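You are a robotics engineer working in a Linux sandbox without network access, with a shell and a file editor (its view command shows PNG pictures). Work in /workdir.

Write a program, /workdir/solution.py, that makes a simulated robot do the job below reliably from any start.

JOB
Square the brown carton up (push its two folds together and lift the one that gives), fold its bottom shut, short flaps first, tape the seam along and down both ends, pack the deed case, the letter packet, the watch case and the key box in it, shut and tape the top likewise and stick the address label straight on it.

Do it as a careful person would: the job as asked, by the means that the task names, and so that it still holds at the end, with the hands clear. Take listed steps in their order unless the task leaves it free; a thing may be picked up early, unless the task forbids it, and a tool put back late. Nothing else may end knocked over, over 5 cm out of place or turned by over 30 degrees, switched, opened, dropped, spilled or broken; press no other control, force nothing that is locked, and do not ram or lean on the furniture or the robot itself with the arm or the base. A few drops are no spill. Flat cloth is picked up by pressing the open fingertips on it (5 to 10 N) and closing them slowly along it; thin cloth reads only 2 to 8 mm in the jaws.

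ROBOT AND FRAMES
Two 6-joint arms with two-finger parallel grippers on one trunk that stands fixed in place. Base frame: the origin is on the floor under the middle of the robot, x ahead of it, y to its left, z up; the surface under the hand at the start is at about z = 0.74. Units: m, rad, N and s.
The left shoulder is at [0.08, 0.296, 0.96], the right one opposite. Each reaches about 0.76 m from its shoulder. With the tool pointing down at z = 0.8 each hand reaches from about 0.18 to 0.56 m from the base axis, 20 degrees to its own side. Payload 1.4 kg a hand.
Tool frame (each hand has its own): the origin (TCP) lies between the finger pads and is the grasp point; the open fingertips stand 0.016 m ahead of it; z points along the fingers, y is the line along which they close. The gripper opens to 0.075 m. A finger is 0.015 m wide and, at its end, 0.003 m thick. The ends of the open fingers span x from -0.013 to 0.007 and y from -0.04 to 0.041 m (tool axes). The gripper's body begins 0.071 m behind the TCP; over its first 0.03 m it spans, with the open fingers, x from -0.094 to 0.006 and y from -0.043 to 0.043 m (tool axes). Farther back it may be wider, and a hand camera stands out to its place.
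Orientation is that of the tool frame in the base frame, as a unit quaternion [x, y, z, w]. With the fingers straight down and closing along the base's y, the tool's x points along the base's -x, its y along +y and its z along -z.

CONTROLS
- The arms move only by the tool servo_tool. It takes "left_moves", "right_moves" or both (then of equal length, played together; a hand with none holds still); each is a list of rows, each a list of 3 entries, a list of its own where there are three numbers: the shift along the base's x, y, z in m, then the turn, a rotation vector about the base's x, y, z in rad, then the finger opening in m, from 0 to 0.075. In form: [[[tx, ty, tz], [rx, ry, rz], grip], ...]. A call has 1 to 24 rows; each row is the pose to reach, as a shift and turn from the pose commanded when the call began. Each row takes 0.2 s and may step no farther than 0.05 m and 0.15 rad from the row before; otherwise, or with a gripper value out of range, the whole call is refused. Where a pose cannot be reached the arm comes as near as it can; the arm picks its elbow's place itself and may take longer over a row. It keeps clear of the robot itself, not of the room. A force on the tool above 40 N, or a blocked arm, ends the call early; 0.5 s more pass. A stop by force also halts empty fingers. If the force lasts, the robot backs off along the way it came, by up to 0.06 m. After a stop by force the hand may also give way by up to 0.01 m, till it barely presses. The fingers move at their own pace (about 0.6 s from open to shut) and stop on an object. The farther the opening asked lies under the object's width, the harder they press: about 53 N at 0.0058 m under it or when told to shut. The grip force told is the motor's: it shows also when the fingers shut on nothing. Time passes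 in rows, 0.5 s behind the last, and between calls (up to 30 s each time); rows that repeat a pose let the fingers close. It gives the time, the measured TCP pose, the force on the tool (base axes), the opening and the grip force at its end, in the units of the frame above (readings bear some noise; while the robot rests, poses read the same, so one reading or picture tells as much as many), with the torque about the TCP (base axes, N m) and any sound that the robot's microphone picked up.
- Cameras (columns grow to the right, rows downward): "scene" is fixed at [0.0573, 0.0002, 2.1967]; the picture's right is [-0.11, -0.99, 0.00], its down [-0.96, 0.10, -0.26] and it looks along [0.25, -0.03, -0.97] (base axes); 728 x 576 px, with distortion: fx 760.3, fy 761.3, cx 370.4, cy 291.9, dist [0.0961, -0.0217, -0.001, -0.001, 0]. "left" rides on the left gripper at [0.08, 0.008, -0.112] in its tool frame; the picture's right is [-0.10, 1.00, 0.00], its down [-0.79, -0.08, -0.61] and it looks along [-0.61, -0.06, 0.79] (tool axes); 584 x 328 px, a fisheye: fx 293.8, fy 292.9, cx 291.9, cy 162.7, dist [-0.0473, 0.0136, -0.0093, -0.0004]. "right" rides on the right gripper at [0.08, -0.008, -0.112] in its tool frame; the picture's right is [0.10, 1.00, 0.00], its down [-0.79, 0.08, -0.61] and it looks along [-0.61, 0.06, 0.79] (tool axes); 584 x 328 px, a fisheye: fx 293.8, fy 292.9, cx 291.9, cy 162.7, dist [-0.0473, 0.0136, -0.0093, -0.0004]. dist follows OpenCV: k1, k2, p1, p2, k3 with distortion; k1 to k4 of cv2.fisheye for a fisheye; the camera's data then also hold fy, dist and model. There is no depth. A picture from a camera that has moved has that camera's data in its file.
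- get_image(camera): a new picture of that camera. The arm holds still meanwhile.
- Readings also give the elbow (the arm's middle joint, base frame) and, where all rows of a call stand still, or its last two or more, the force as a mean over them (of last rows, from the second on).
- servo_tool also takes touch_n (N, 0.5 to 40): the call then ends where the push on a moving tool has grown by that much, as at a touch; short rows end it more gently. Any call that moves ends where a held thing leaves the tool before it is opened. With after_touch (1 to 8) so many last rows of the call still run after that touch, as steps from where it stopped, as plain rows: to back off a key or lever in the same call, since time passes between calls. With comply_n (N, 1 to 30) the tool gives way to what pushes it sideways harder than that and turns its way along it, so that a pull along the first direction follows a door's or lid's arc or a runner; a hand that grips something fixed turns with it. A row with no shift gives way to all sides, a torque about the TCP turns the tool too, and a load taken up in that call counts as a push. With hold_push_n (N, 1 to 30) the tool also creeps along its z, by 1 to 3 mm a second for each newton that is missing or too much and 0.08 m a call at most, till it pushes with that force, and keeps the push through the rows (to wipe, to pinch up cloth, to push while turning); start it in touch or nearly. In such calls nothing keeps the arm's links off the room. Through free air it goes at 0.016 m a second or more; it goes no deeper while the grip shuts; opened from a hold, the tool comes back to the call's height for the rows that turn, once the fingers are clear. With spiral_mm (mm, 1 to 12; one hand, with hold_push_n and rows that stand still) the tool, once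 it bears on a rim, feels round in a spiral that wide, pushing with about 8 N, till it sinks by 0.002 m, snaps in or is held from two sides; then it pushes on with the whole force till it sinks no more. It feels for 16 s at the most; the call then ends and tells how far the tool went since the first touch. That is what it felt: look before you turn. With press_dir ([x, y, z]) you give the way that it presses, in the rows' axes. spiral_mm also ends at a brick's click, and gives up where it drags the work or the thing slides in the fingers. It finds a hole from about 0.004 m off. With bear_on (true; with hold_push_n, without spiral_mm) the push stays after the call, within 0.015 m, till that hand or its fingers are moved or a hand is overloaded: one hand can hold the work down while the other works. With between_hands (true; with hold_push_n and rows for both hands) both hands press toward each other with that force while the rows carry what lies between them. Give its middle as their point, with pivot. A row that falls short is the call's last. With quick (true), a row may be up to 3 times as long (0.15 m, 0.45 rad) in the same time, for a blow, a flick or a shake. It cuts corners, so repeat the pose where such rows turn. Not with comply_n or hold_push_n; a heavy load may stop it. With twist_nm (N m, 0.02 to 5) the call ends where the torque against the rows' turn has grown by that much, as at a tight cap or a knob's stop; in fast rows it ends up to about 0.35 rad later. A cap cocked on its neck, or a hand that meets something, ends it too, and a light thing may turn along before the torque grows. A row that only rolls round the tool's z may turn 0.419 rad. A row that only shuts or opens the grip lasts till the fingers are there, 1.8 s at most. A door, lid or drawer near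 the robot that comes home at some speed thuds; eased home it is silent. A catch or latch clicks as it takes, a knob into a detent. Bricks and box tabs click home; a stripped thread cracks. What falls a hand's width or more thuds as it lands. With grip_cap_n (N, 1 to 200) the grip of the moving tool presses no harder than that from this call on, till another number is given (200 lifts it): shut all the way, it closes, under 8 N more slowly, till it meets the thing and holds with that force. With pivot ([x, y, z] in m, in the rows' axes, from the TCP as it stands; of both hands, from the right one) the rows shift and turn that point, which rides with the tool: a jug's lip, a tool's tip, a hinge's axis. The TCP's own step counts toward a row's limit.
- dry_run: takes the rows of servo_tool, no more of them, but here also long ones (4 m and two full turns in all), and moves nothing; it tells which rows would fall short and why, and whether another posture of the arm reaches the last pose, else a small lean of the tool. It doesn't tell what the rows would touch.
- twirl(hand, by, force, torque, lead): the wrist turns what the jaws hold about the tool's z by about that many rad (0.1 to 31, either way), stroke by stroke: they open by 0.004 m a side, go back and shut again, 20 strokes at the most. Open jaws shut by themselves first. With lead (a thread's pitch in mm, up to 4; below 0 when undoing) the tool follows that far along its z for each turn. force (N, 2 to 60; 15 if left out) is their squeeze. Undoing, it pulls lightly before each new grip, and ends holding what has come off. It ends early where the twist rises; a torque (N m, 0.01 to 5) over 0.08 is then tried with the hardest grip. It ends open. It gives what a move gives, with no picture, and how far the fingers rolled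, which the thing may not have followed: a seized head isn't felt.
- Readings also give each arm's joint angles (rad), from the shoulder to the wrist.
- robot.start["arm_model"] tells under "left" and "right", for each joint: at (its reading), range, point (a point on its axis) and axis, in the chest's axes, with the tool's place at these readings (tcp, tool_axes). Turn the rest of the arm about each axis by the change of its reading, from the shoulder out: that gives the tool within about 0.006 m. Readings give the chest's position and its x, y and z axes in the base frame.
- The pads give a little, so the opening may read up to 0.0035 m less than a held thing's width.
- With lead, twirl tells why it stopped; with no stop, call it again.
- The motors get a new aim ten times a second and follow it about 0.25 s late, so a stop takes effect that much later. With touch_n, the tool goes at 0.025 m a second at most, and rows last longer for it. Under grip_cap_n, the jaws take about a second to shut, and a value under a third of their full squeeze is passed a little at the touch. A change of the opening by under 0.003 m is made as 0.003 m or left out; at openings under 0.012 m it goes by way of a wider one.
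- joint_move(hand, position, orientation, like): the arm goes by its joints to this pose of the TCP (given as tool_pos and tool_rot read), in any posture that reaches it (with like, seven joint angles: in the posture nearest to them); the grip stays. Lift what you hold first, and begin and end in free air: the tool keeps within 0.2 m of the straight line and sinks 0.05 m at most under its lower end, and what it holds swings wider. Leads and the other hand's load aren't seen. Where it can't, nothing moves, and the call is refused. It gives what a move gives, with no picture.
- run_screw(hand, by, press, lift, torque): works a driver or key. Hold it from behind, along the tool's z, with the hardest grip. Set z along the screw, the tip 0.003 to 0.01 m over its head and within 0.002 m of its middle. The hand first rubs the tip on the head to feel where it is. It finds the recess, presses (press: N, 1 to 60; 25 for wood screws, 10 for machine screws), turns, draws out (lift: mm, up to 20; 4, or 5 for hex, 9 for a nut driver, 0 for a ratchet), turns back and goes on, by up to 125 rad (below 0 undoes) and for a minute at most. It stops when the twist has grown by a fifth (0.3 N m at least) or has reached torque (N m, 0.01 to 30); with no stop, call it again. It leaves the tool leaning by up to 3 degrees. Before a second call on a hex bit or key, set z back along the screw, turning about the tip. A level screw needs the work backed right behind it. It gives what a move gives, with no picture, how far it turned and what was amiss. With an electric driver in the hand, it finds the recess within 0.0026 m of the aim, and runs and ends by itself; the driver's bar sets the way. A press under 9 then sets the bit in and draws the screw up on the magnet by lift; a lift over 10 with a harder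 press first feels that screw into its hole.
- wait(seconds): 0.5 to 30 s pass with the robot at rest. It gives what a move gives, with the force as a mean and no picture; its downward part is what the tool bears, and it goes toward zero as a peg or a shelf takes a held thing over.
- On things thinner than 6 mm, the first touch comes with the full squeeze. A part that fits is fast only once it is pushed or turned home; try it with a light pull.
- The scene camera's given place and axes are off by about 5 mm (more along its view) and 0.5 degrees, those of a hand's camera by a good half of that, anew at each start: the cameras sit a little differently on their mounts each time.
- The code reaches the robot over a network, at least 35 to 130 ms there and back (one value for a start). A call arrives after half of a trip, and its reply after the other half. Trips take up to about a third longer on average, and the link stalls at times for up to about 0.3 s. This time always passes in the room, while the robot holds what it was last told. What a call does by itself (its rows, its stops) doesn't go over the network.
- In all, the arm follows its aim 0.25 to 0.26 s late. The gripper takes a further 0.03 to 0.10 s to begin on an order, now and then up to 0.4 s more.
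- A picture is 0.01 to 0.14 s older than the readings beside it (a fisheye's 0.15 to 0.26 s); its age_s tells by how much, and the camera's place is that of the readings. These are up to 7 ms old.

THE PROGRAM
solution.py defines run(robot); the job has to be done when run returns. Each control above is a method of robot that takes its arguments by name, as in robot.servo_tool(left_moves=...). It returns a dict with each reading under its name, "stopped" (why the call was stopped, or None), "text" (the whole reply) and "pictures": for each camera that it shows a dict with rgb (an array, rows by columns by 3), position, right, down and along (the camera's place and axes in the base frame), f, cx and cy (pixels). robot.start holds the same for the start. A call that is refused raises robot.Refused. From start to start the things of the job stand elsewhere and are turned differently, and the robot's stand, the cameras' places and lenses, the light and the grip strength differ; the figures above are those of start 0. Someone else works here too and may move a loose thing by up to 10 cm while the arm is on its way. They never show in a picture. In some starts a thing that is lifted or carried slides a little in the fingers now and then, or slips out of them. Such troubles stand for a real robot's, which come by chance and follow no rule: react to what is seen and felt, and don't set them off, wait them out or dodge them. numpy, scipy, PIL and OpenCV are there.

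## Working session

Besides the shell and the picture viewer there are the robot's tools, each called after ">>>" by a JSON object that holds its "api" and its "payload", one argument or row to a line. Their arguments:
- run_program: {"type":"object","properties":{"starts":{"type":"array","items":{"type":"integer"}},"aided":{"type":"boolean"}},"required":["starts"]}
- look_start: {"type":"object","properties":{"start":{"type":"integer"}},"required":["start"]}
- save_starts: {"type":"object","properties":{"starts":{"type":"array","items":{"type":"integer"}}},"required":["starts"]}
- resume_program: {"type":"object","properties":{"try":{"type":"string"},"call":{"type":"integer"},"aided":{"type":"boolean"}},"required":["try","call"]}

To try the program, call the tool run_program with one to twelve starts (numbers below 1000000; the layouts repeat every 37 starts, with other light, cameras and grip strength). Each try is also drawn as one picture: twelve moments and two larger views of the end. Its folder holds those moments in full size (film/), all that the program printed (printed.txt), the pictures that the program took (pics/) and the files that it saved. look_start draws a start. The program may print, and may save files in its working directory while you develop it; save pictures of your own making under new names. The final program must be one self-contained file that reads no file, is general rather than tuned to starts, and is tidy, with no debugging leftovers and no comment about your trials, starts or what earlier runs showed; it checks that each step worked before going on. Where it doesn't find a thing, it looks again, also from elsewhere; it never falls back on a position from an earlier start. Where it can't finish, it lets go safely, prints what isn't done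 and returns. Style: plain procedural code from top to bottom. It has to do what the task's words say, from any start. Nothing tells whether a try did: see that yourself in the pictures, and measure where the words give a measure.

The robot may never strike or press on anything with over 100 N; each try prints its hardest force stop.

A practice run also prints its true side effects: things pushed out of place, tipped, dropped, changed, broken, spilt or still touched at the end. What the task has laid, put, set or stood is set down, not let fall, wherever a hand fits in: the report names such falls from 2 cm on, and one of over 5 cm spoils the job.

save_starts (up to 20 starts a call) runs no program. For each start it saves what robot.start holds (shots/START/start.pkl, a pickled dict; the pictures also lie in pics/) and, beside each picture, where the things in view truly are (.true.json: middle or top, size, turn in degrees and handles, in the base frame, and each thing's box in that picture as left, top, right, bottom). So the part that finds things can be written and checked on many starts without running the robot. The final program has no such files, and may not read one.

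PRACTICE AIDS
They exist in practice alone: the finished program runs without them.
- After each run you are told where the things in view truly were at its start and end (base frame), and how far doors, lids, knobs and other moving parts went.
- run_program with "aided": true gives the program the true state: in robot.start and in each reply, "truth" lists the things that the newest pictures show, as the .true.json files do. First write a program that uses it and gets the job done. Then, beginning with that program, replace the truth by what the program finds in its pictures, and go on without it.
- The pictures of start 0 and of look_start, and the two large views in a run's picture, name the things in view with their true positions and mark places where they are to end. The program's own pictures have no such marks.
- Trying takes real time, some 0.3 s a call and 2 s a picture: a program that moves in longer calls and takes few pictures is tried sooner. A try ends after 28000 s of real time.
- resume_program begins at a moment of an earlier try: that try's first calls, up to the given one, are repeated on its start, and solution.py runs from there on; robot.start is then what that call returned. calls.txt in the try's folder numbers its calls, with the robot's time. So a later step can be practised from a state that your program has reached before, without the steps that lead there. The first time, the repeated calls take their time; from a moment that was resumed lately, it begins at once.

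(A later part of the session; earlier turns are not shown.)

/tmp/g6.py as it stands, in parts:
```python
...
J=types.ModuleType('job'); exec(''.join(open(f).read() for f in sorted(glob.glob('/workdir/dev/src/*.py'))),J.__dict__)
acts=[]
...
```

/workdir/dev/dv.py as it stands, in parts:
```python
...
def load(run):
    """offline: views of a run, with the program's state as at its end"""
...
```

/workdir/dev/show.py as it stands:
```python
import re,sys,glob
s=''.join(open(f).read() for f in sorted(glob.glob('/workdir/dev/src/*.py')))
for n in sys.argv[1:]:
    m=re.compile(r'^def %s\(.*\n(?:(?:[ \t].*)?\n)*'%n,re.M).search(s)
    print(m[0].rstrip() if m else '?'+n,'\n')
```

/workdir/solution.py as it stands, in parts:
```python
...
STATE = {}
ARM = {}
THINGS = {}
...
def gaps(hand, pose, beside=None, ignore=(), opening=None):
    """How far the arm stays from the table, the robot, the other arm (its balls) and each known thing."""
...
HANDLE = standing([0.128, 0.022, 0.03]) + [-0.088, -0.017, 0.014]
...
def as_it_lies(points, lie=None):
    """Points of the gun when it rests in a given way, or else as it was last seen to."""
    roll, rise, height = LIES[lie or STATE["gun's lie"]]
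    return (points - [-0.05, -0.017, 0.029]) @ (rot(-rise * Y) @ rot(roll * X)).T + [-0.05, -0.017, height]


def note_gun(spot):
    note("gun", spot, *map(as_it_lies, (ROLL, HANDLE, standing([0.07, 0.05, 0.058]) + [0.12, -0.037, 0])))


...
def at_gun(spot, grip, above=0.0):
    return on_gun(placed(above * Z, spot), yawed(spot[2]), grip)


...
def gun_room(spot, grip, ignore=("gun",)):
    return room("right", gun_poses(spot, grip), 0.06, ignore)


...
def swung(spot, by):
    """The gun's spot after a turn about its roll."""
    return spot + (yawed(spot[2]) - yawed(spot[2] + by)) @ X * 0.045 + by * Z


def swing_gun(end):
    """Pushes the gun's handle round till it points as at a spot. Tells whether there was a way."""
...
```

View /workdir/v/a.png

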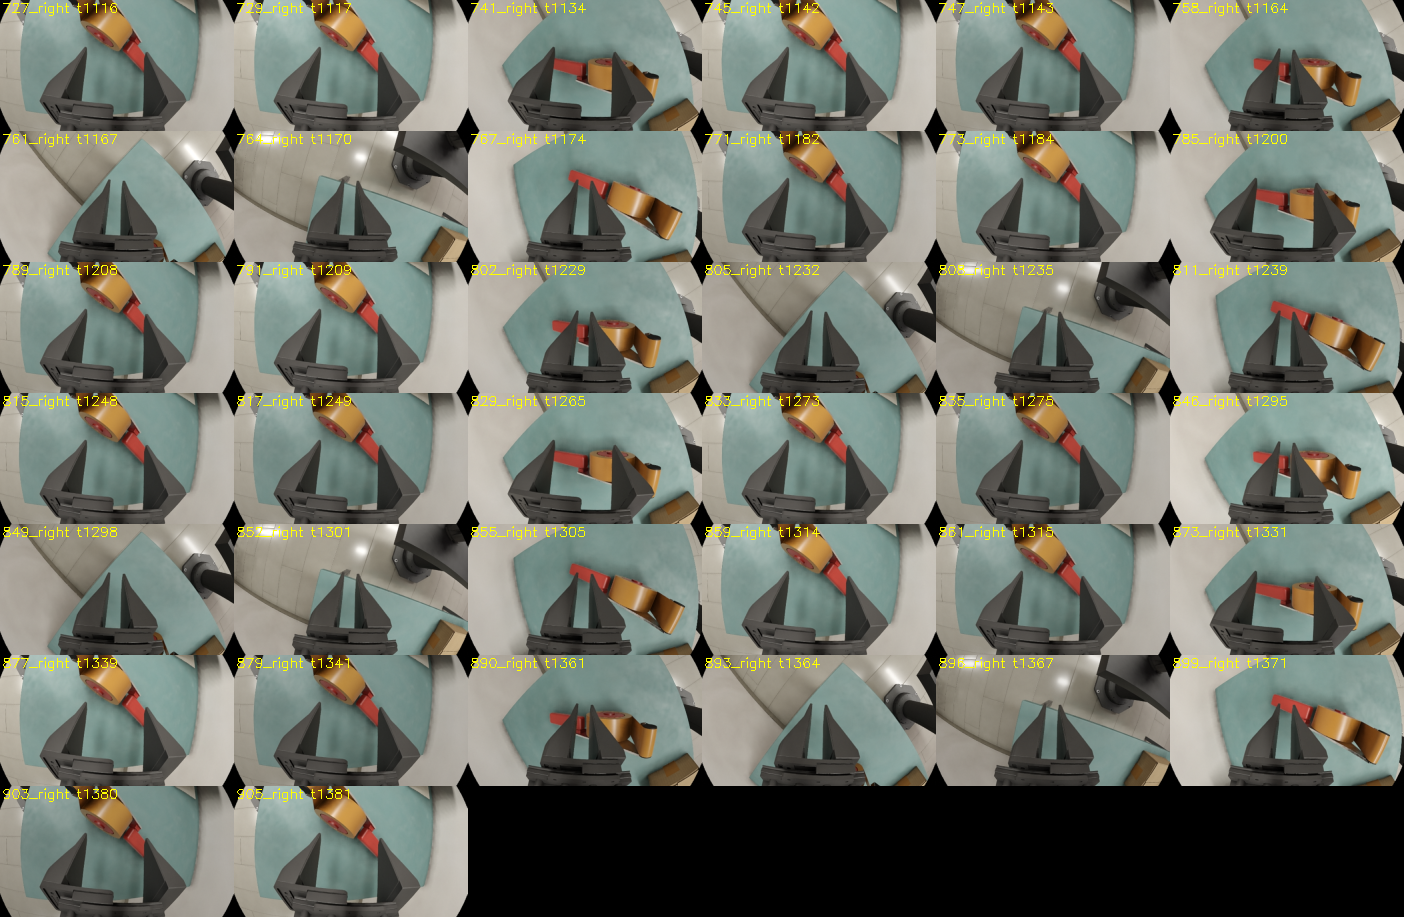

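```bash
cd /workdir; cmp solution.py /tmp/solution_177.py && echo same; grep -n "def attempt\|trying again" solution.py; n=$(grep -n "trying again" solution.py | head -1 | cut -d: -f1); sed -n $((n-14)),$((n+10))p solution.py; grep -n "^STATE" -A3 solution.py; grep -n "missed skews" solution.py; python3 dev/show.py apart
```

```text
same
465:            print("At %.0f s: trying again, because %s." % (STATE["reply"]["time_s"], trouble))
        carry_nothing(hand)
        pose = ARM[hand]["aim"] = true_pose(hand)
        set_opening([hand], min(OPEN, opening_of(hand) + 0.02), grip_cap_n=200)
        ends = [shifted(pose, length * unit(0.5 * Z - pose[1] @ Z)) for length in (0.1, 0.06, 0.03)]
        for end in [end for end in ends if reach_margin(hand, end) > 0 and gaps(hand, end)[1] > 0][:1]:
            move({hand: [end]}, 0.015)


def persist(step, *arguments, free=HANDS, tries=4):
    """Runs a step, and after a trouble runs it again from its beginning."""
    for _ in range(tries - 1):
        try:
            return step(*arguments)
        except Trouble as trouble:
            print("At %.0f s: trying again, because %s." % (STATE["reply"]["time_s"], trouble))
            withdraw(free)
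    return step(*arguments)


# ---------------------------------------------------------------- pictures
# Colours are (log red/green, log blue/green, log green), each less the table top's.

COLOURS = {
    "table": lambda r, b, v: (np.hypot(r, b) < 0.08) & (v > -1.1),
    "card": lambda r, b, v: (r > 0.24) & (r < 0.62) & (b < -0.15) & (b > -0.52) & (b < 0.25 - r),
25:STATE = {}
26-ARM = {}
27-THINGS = {}
28-
185:    STATE.update({"robot": robot, "reply": robot.start, "table": {}, "gun's lie": "flat", "missed skews": [],
1970:            STATE["missed skews"].append((name, *grip[3:]))
2005:    return free - np.abs(grip) @ [0, 0.003, 0.02, 0.015, 0.012] - 0.01 * STATE["missed skews"].count((name, *grip[3:]))
def apart(one, other):
    """How much two spots (x, y, turn) differ, in metres."""
    return np.linalg.norm((one - other) * [1, 1, 0.15]) 
```

```bash
cd /workdir && sed -e '/^for ck in/,$d' /tmp/g6.py > /tmp/g9.py; cat >> /tmp/g9.py <<'EOF'
ck='/workdir/dev/ck/144_132_turn_over.pkl'
for lie in ('on its belly','on its back'):
  for s in ([.54,-.395,2.65],[.55,-.4,2.7]):
    def reset():
        a,b,c,t=pickle.load(open(ck,'rb')); J.STATE.clear(); J.STATE.update(a); J.STATE["missed skews"]=[]; J.ARM.update(b); J.THINGS.clear(); J.THINGS.update(c); J.THINGS.pop('deed case',0)
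        J.STATE["gun's lie"]=lie; J.note_gun(np.array(s)); acts.clear()
    out=[]
    for by in(-.9,-.5,.5,.9):
        reset(); e=J.swung(np.array(s),by)
        x,y,z=J.as_it_lies(J.HANDLE.mean(0)); grips=[(np.array([x,y,np.clip(z,.024,.036)]),ax) for _,ax in J.CARRYING_GRIPS]
        print(lie,s,by,np.array([J.gun_room(e,g) for g in grips]),J.swing_gun(e))
  reset()
  J.THINGS['roll']=dict(J.THINGS['gun'],boxes=[J.THINGS['gun']['boxes'][0]])
  print([ (J.gaps('right',J.at_gun(np.array(s),g),None,['gun'],.06)).round(3) for g in grips])
EOF
timeout 200 python3 /tmp/g9.py; python3 dev/show.py gaps; grep -n -A6 "^HAND_BALLS" solution.py
```

```text
['/workdir/dev/ck/144_132_bottom.pkl'] ['/workdir/dev/ck/144_131_bottom.pkl', '/workdir/dev/ck/144_132_bottom.pkl']
on its belly [0.54, -0.395, 2.65] -0.9 [-0.22  -0.22  -0.102 -0.22  -0.22  -0.22   0.049] False
on its belly [0.54, -0.395, 2.65] -0.5 [-0.22  -0.22  -0.22  -0.22  -0.22  -0.22   0.032] False
on its belly [0.54, -0.395, 2.65] 0.5 [-0.22  -0.22  -0.22  -0.22  -0.22  -0.22  -0.099] True
on its belly [0.54, -0.395, 2.65] 0.9 [-0.22  -0.22  -0.22  -0.22  -0.22  -0.22   0.044] True
on its belly [0.55, -0.4, 2.7] -0.9 [-0.22  -0.22  -0.22  -0.22  -0.22  -0.22   0.045] False
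on its belly [0.55, -0.4, 2.7] -0.5 [-0.22 -0.22 -0.22 -0.22 -0.22 -0.22 -0.22] False
on its belly [0.55, -0.4, 2.7] 0.5 [-0.22 -0.22 -0.22 -0.22 -0.22 -0.22 -0.22] True
on its belly [0.55, -0.4, 2.7] 0.9 [-0.22  -0.22  -0.22  -0.22  -0.22  -0.22   0.034] True
[array([0.01 , 0.383, 0.221, 0.26 , 0.697, 0.85 , 0.641, 0.668, 0.689, 0.002]), array([ 0.009,  0.369,  0.221,  0.248,  0.686,  0.841,  0.63 ,  0.661,  0.682, -0.008]), array([ 0.008,  0.357,  0.22 ,  0.238,  0.677,  0.832,  0.621,  0.655,  0.676, -0.023]), array([0.011, 0.399, 0.221, 0.275, 0.709, 0.861, 0.653, 0.676, 0.697, 0.017]), array([0.008, 0.377, 0.218, 0.266, 0.717, 0.871, 0.662, 0.692, 0.713, 0.02 ]), array([ 0.008,  0.343,  0.219,  0.24 ,  0.691,  0.848,  0.637,  0.674,  0.694, -0.004]), array([ 0.01 ,  0.317,  0.22 ,  0.222,  0.671,  0.83 ,  0.618,  0.66 ,  0.68 , -0.037])]
on its back [0.54, -0.395, 2.65] -0.9 [-0.22  -0.22  -0.101 -0.22  -0.22  -0.22   0.05 ] False
on its back [0.54, -0.395, 2.65] -0.5 [-0.22  -0.22  -0.22  -0.22  -0.22  -0.22   0.027] False
on its back [0.54, -0.395, 2.65] 0.5 [-0.22 -0.22 -0.22 -0.22 -0.22 -0.22 -0.22] True
on its back [0.54, -0.395, 2.65] 0.9 [-0.22  -0.22  -0.22  -0.22  -0.22  -0.22   0.044] True
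on its back [0.55, -0.4, 2.7] -0.9 [-0.22  -0.22  -0.22  -0.22  -0.22  -0.22   0.042] False
on its back [0.55, -0.4, 2.7] -0.5 [-0.22 -0.22 -0.22 -0.22 -0.22 -0.22 -0.22] False
on its back [0.55, -0.4, 2.7] 0.5 [-0.22 -0.22 -0.22 -0.22 -0.22 -0.22 -0.22] True
on its back [0.55, -0.4, 2.7] 0.9 [-0.22 -0.22 -0.22 -0.22 -0.22 -0.22  0.03] True
[array([0.022, 0.382, 0.224, 0.259, 0.698, 0.851, 0.642, 0.668, 0.689, 0.007]), array([ 0.021,  0.367,  0.224,  0.247,  0.687,  0.841,  0.631,  0.661,  0.682, -0.005]), array([ 0.02 ,  0.355,  0.224,  0.237,  0.677,  0.832,  0.622,  0.655,  0.676, -0.011]), array([0.023, 0.398, 0.224, 0.273, 0.71 , 0.861, 0.654, 0.676, 0.697, 0.025]), array([0.02 , 0.376, 0.221, 0.264, 0.718, 0.872, 0.664, 0.693, 0.714, 0.032]), array([0.02 , 0.342, 0.223, 0.239, 0.692, 0.849, 0.639, 0.674, 0.695, 0.008]), array([ 0.022,  0.316,  0.224,  0.221,  0.671,  0.831,  0.618,  0.66 ,  0.68 , -0.025])]
def gaps(hand, pose, beside=None, ignore=(), opening=None):
    """How far the arm stays from the table, the robot, the other arm (its balls) and each known thing."""
    centres, radii = balls = arm_balls(hand, pose, ARM[hand]["opening"] if opening is None else opening)
    found = [(centres[:, 2] - radii).min() - TABLE, box_gap(centres, radii, MOUNTING_PLATE) - 0.005]
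    found += [box_gap(centres, radii, box) for name, thing in THINGS.items() if name not in ignore
              for box in thing["boxes"]]
    return np.array(found + ([arms_gap(balls, beside) - 0.01] if beside else [])) 
```

```bash
cd /workdir && cat > /tmp/ends.py <<'EOF'
import cv2,glob,sys,numpy as np
run=sys.argv[1]; IM=[]
for d in sorted(glob.glob('runs/%s_start*'%run)):
    im=cv2.imread(sorted(glob.glob(d+'/film/*.png'))[-1]); s=620/im.shape[1]
    im=cv2.resize(im,None,fx=s,fy=s,interpolation=cv2.INTER_AREA); pad=np.zeros((490,620,3),np.uint8); pad[:min(490,len(im))]=im[:490]
    cv2.putText(pad,d.split('start')[1],(5,25),0,.8,(0,255,255),2); IM.append(pad)
while len(IM)%3: IM.append(IM[0]*0)
cv2.imwrite('v/end%s.png'%run,np.vstack([np.hstack(IM[i:i+3]) for i in range(0,len(IM),3)]))
EOF
python3 /tmp/ends.py 177; cmp solution.py runs/177_start249/solution.py && echo "solution.py is the tested file"; grep -nE "open\(|imread|imwrite|pickle|np\.(load|save)|truth" solution.py; awk 'length>120' solution.py | wc -l; head -24 solution.py
```

```text
solution.py is the tested file
0
"""Squares up the brown carton, tapes its bottom, packs it, tapes its top and labels it."""
import contextlib
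import itertools
import re
from functools import partial

import cv2
import numpy as np
from scipy.spatial.transform import Rotation
from scipy.stats import siegelslopes

HANDS = ("left", "right")
SIDE = {"left": 1, "right": -1}
X, Y, Z = np.eye(3)
DOWN = np.diag([-1.0, 1.0, -1.0])
TABLE = 0.74
OPEN = 0.075
TIP = np.array([-0.003, 0.0, 0.016])

JOINT_LOW = np.array([-2.583, -1.536, 0.35, -1.536, 0.035, -2.059])
JOINT_HIGH = np.array([3.019, 2.059, 3.054, 1.536, 3.107, 2.059])
STIFFNESS = np.array([290.0, 290.0, 290.0, 12.0, 13.5, 10.0])
MOUNTING_PLATE = (np.array([0.05, 0.0, 0.861]), np.eye(3), np.array([0.121, 0.425, 0.031]))
```

View /workdir/v/end177.png

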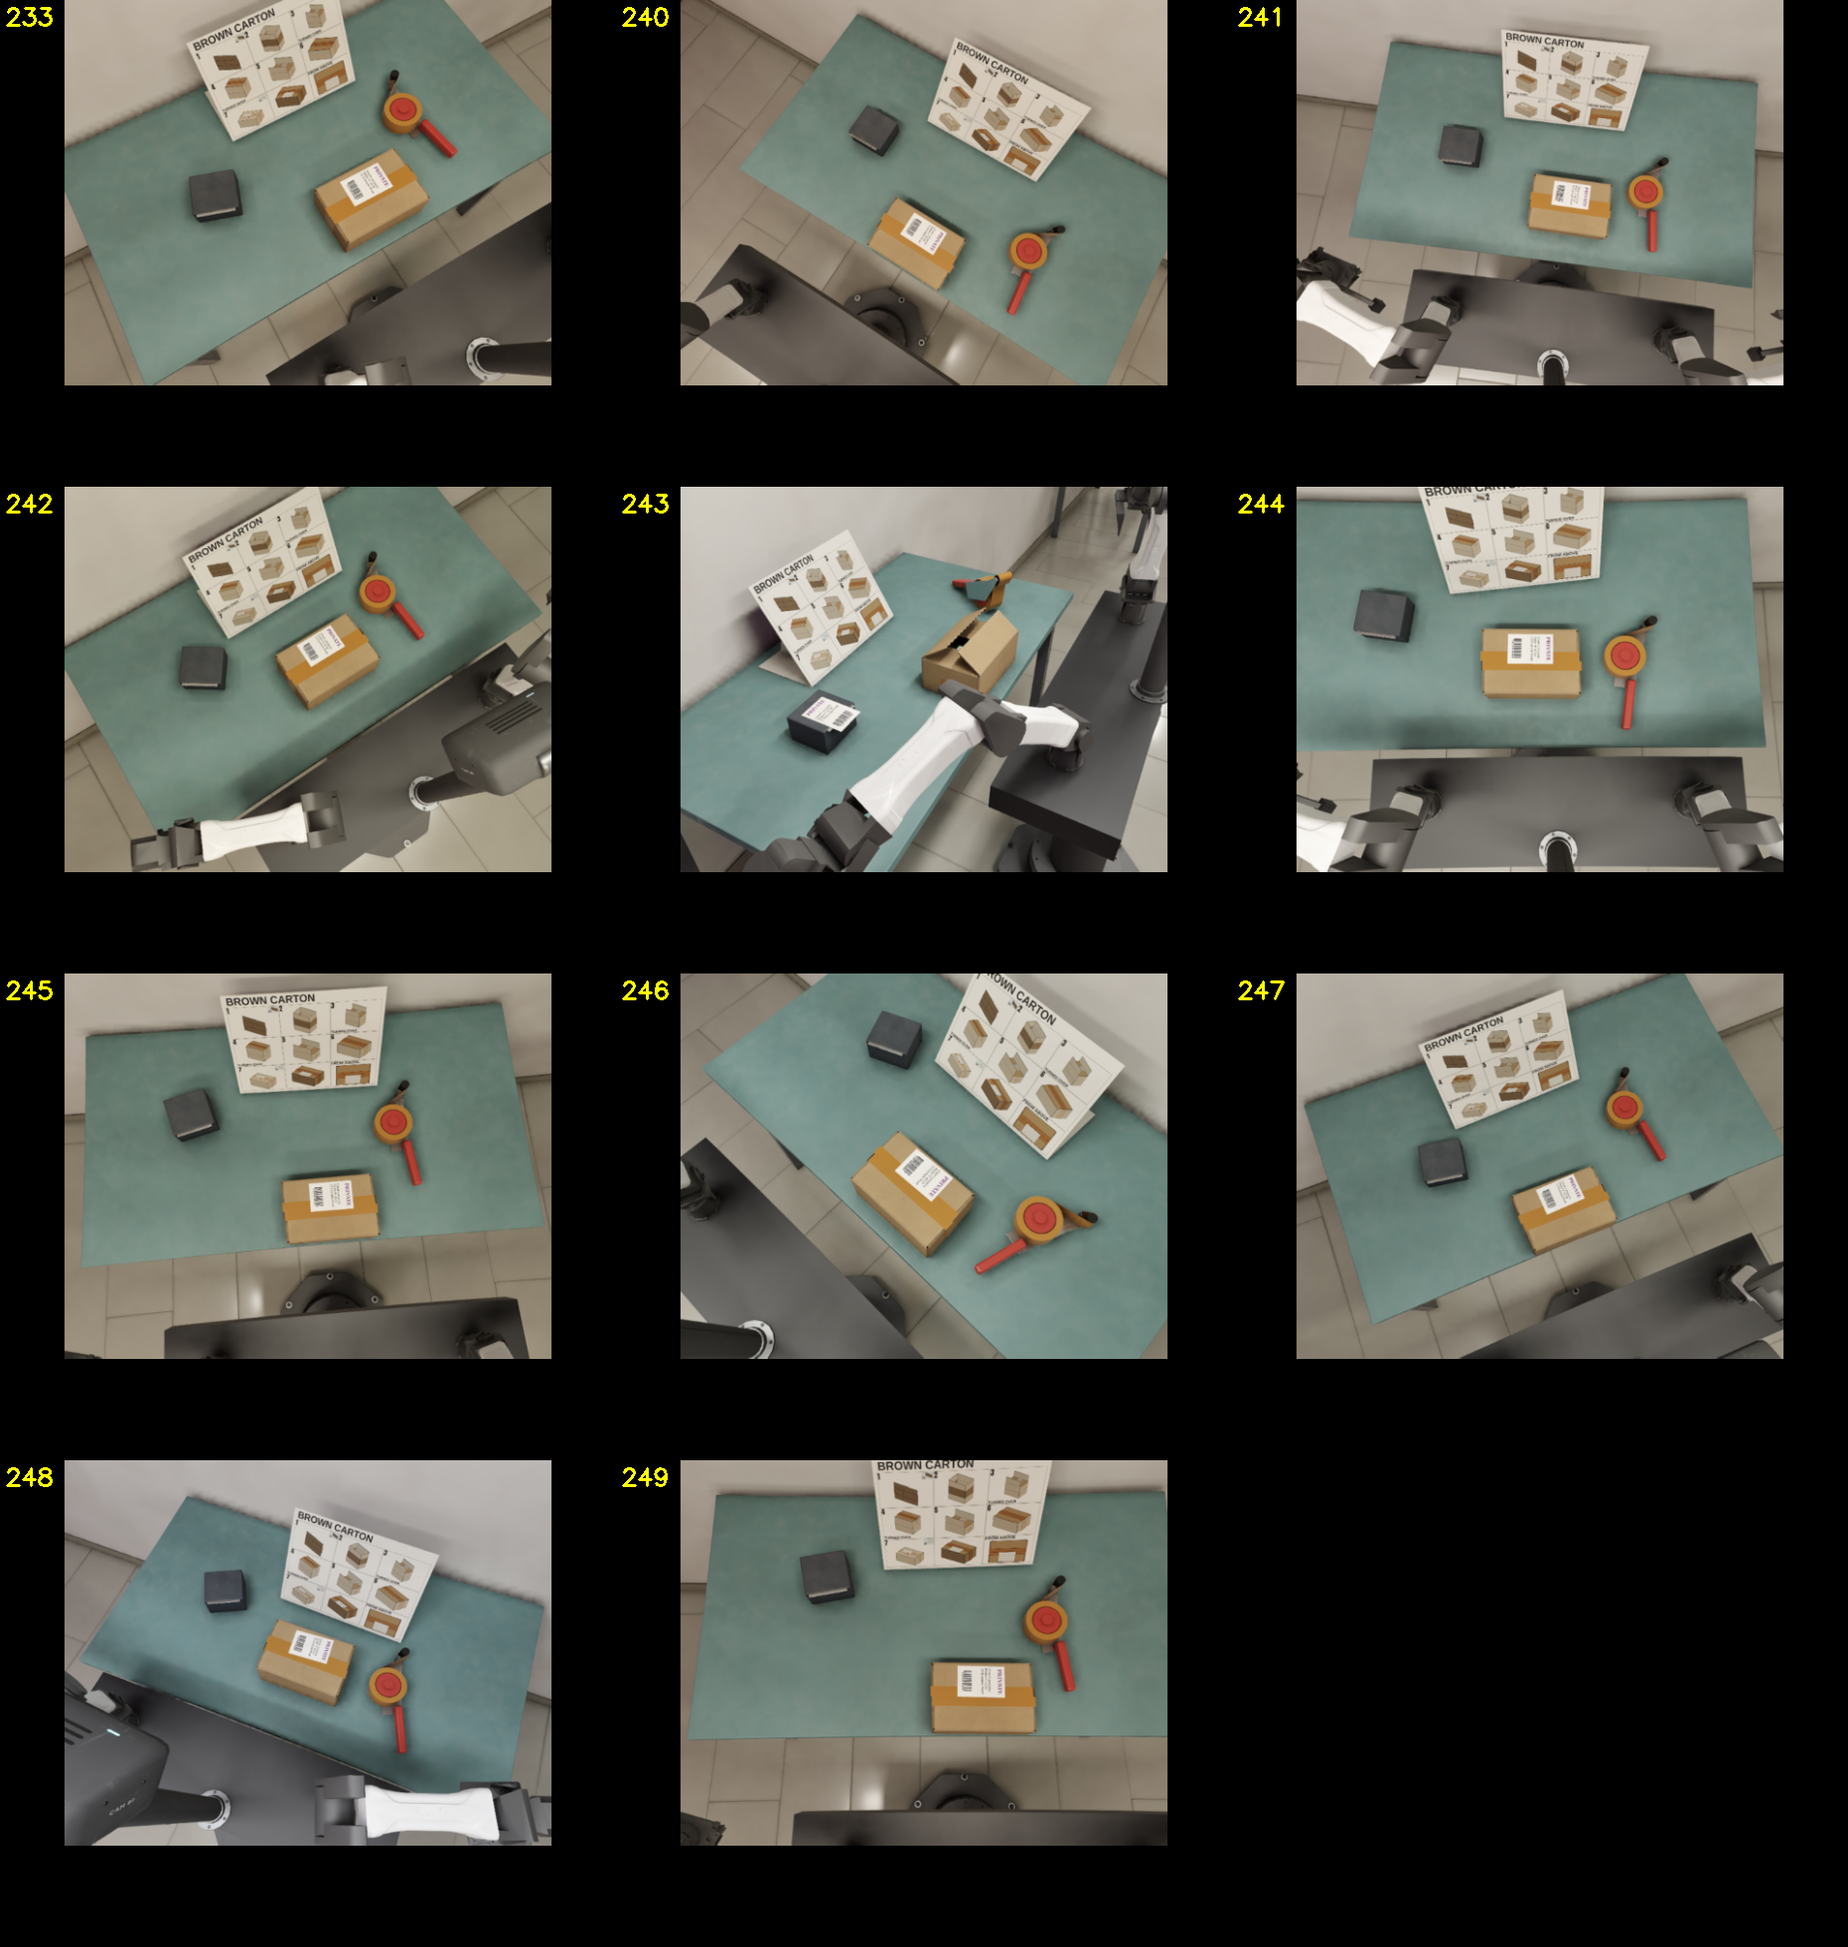

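```bash
cd /workdir && python3 dev/show.py strip_lies; cat > /tmp/walls.py <<'EOF'
import cv2,glob,json,numpy as np
rows=[]
for d in sorted(glob.glob('runs/177_start*')):
    IM=[]
    for f in sorted(glob.glob(d+'/pics/*_right.png')):
        j=json.load(open(f[:-4]+'.json')); p,a=np.array(j['position']),np.array(j['along'])
        hit=p+a*(0.79-p[2])/a[2]
        if a[1]>0.35 and -0.42<p[1]<-0.12 and hit[1]>-0.25:
            im=cv2.resize(cv2.imread(f),(300,168),interpolation=cv2.INTER_AREA); cv2.putText(im,d[-3:]+' '+f.split('/')[-1][:3],(3,14),0,.5,(0,255,255),1); IM.append(im)
    print(d,len(IM)); IM=IM[-6:]
    rows.append(np.hstack(IM+[np.zeros((168,300,3),np.uint8)]*(6-len(IM))))
cv2.imwrite('v/a.png',np.vstack(rows))
EOF
python3 /tmp/walls.py
```

```text
def strip_lies(height):
    """Whether tape shows along the seam and on the right end wall."""
    def along_seam(camera):
        return share_of(look(camera), "tape", *top_of(height), (0.008, 0.09)) > 0.6

    park()
    locate_carton(tube(height))
    seen = along_seam("scene")
    return tape_on_end(0, height - 0.025) and (seen or along_seam("right")) 

runs/177_start233 12
runs/177_start240 11
runs/177_start241 12
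runs/177_start242 11
runs/177_start243 9
runs/177_start244 12
runs/177_start245 11
runs/177_start246 12
runs/177_start247 11
runs/177_start248 10
runs/177_start249 12
```

View /workdir/v/a.png

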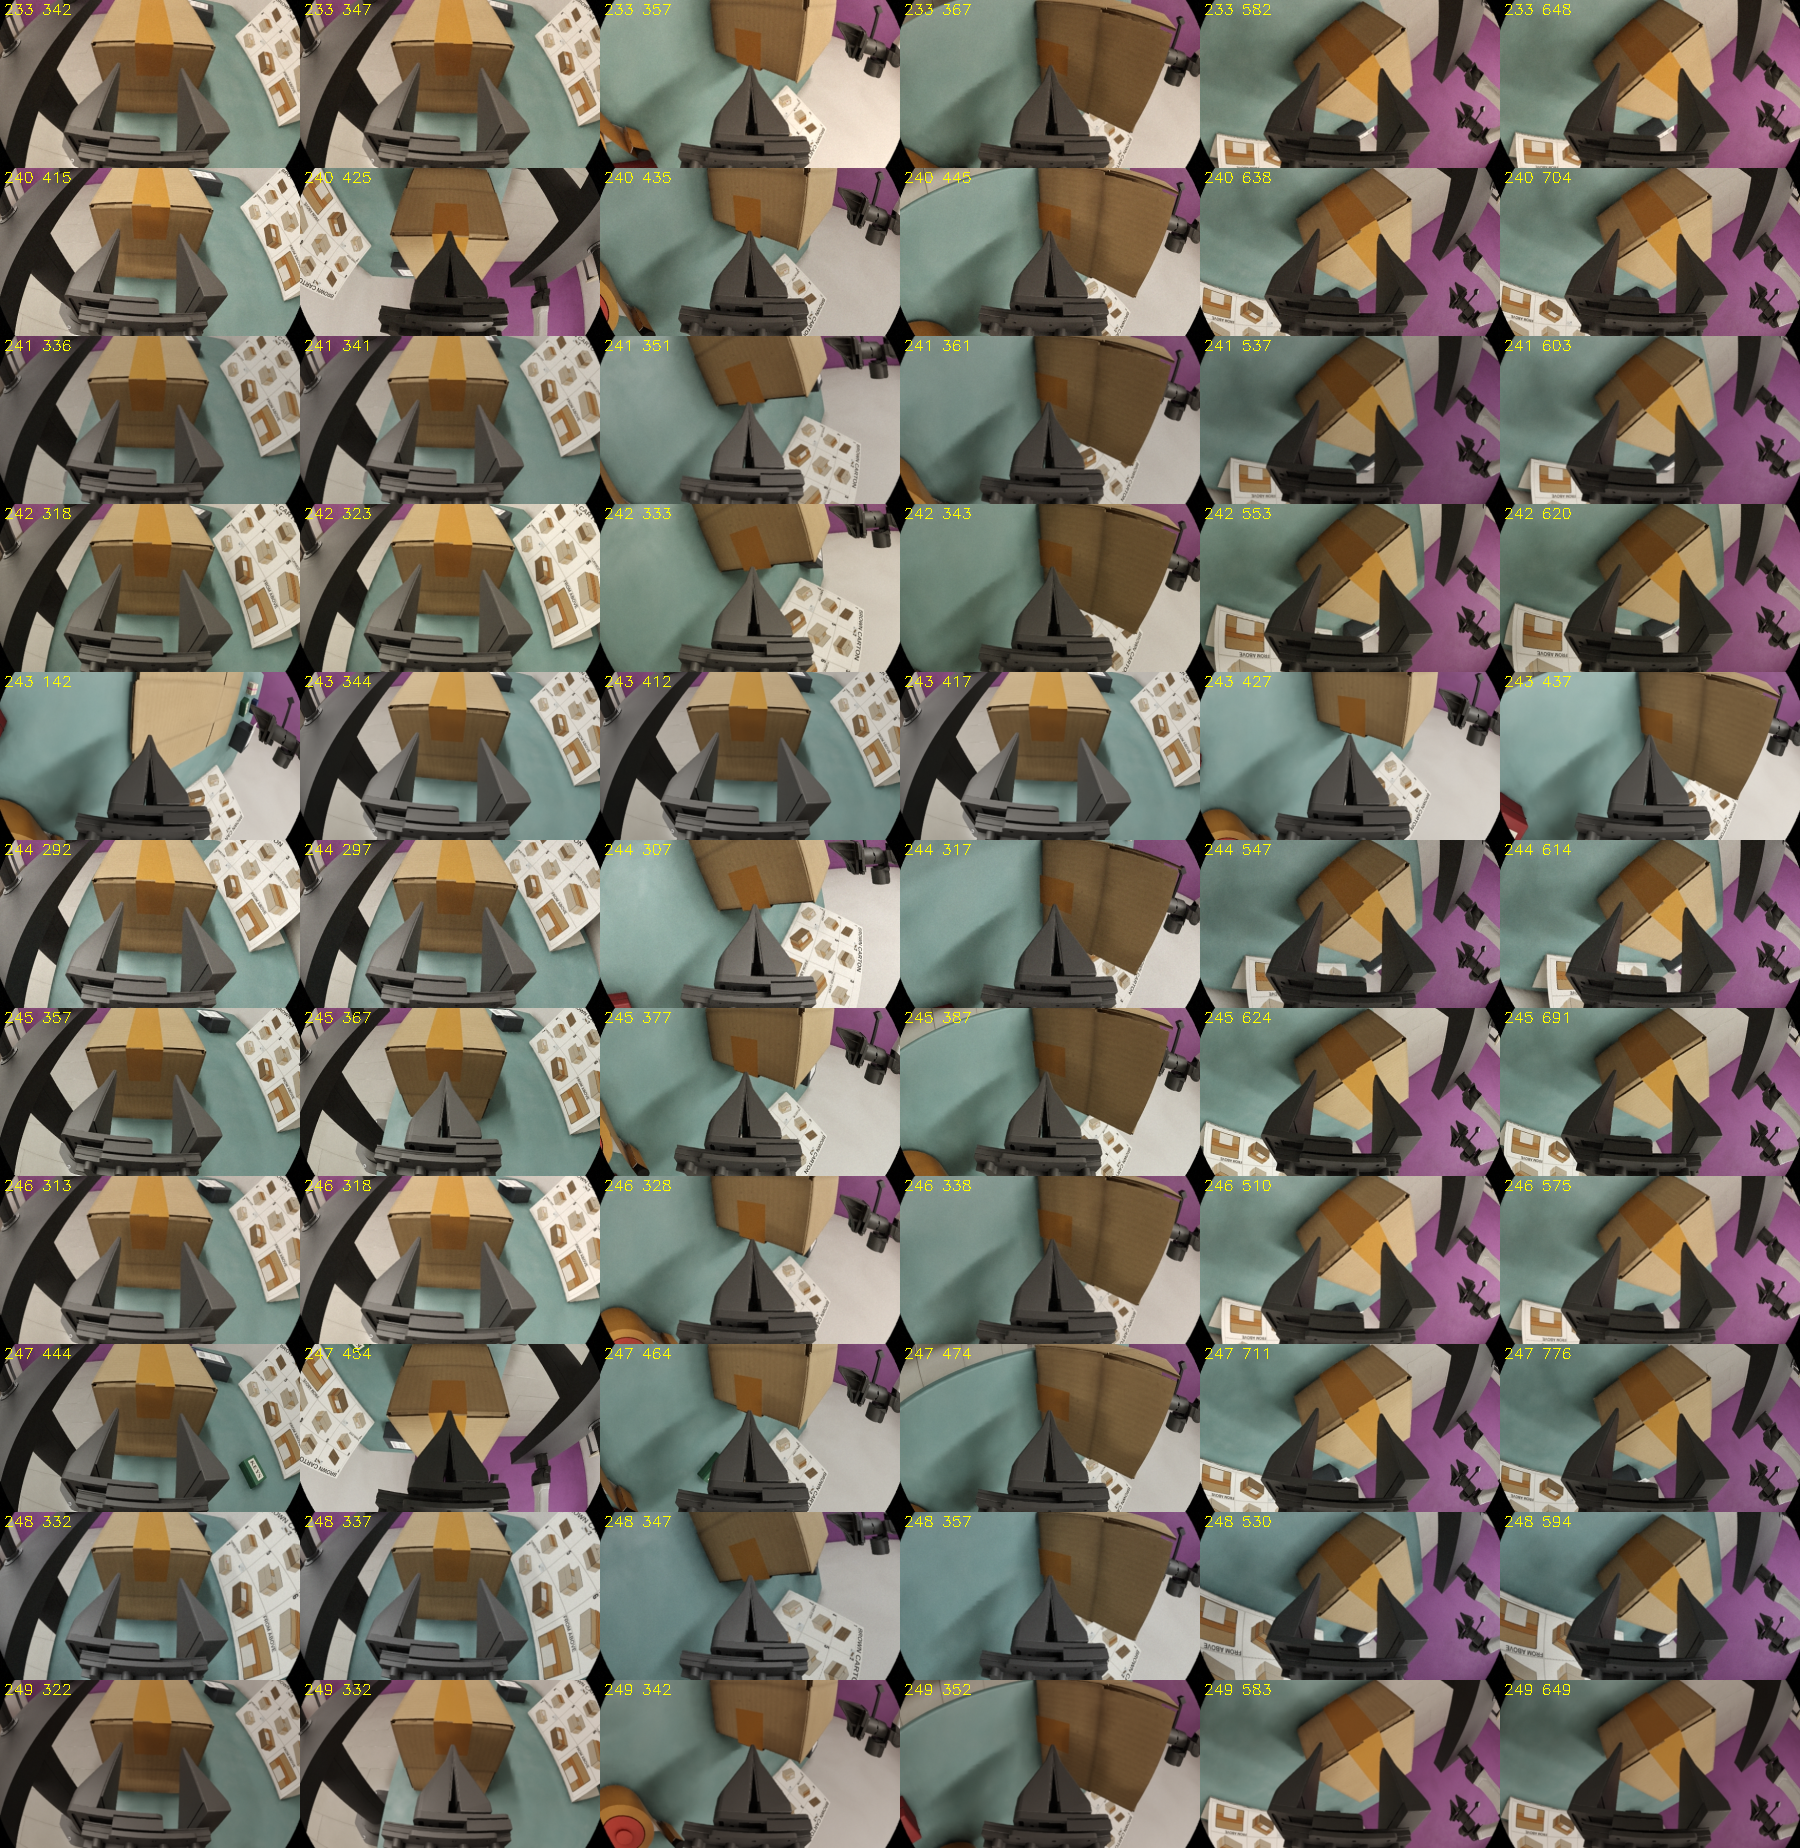

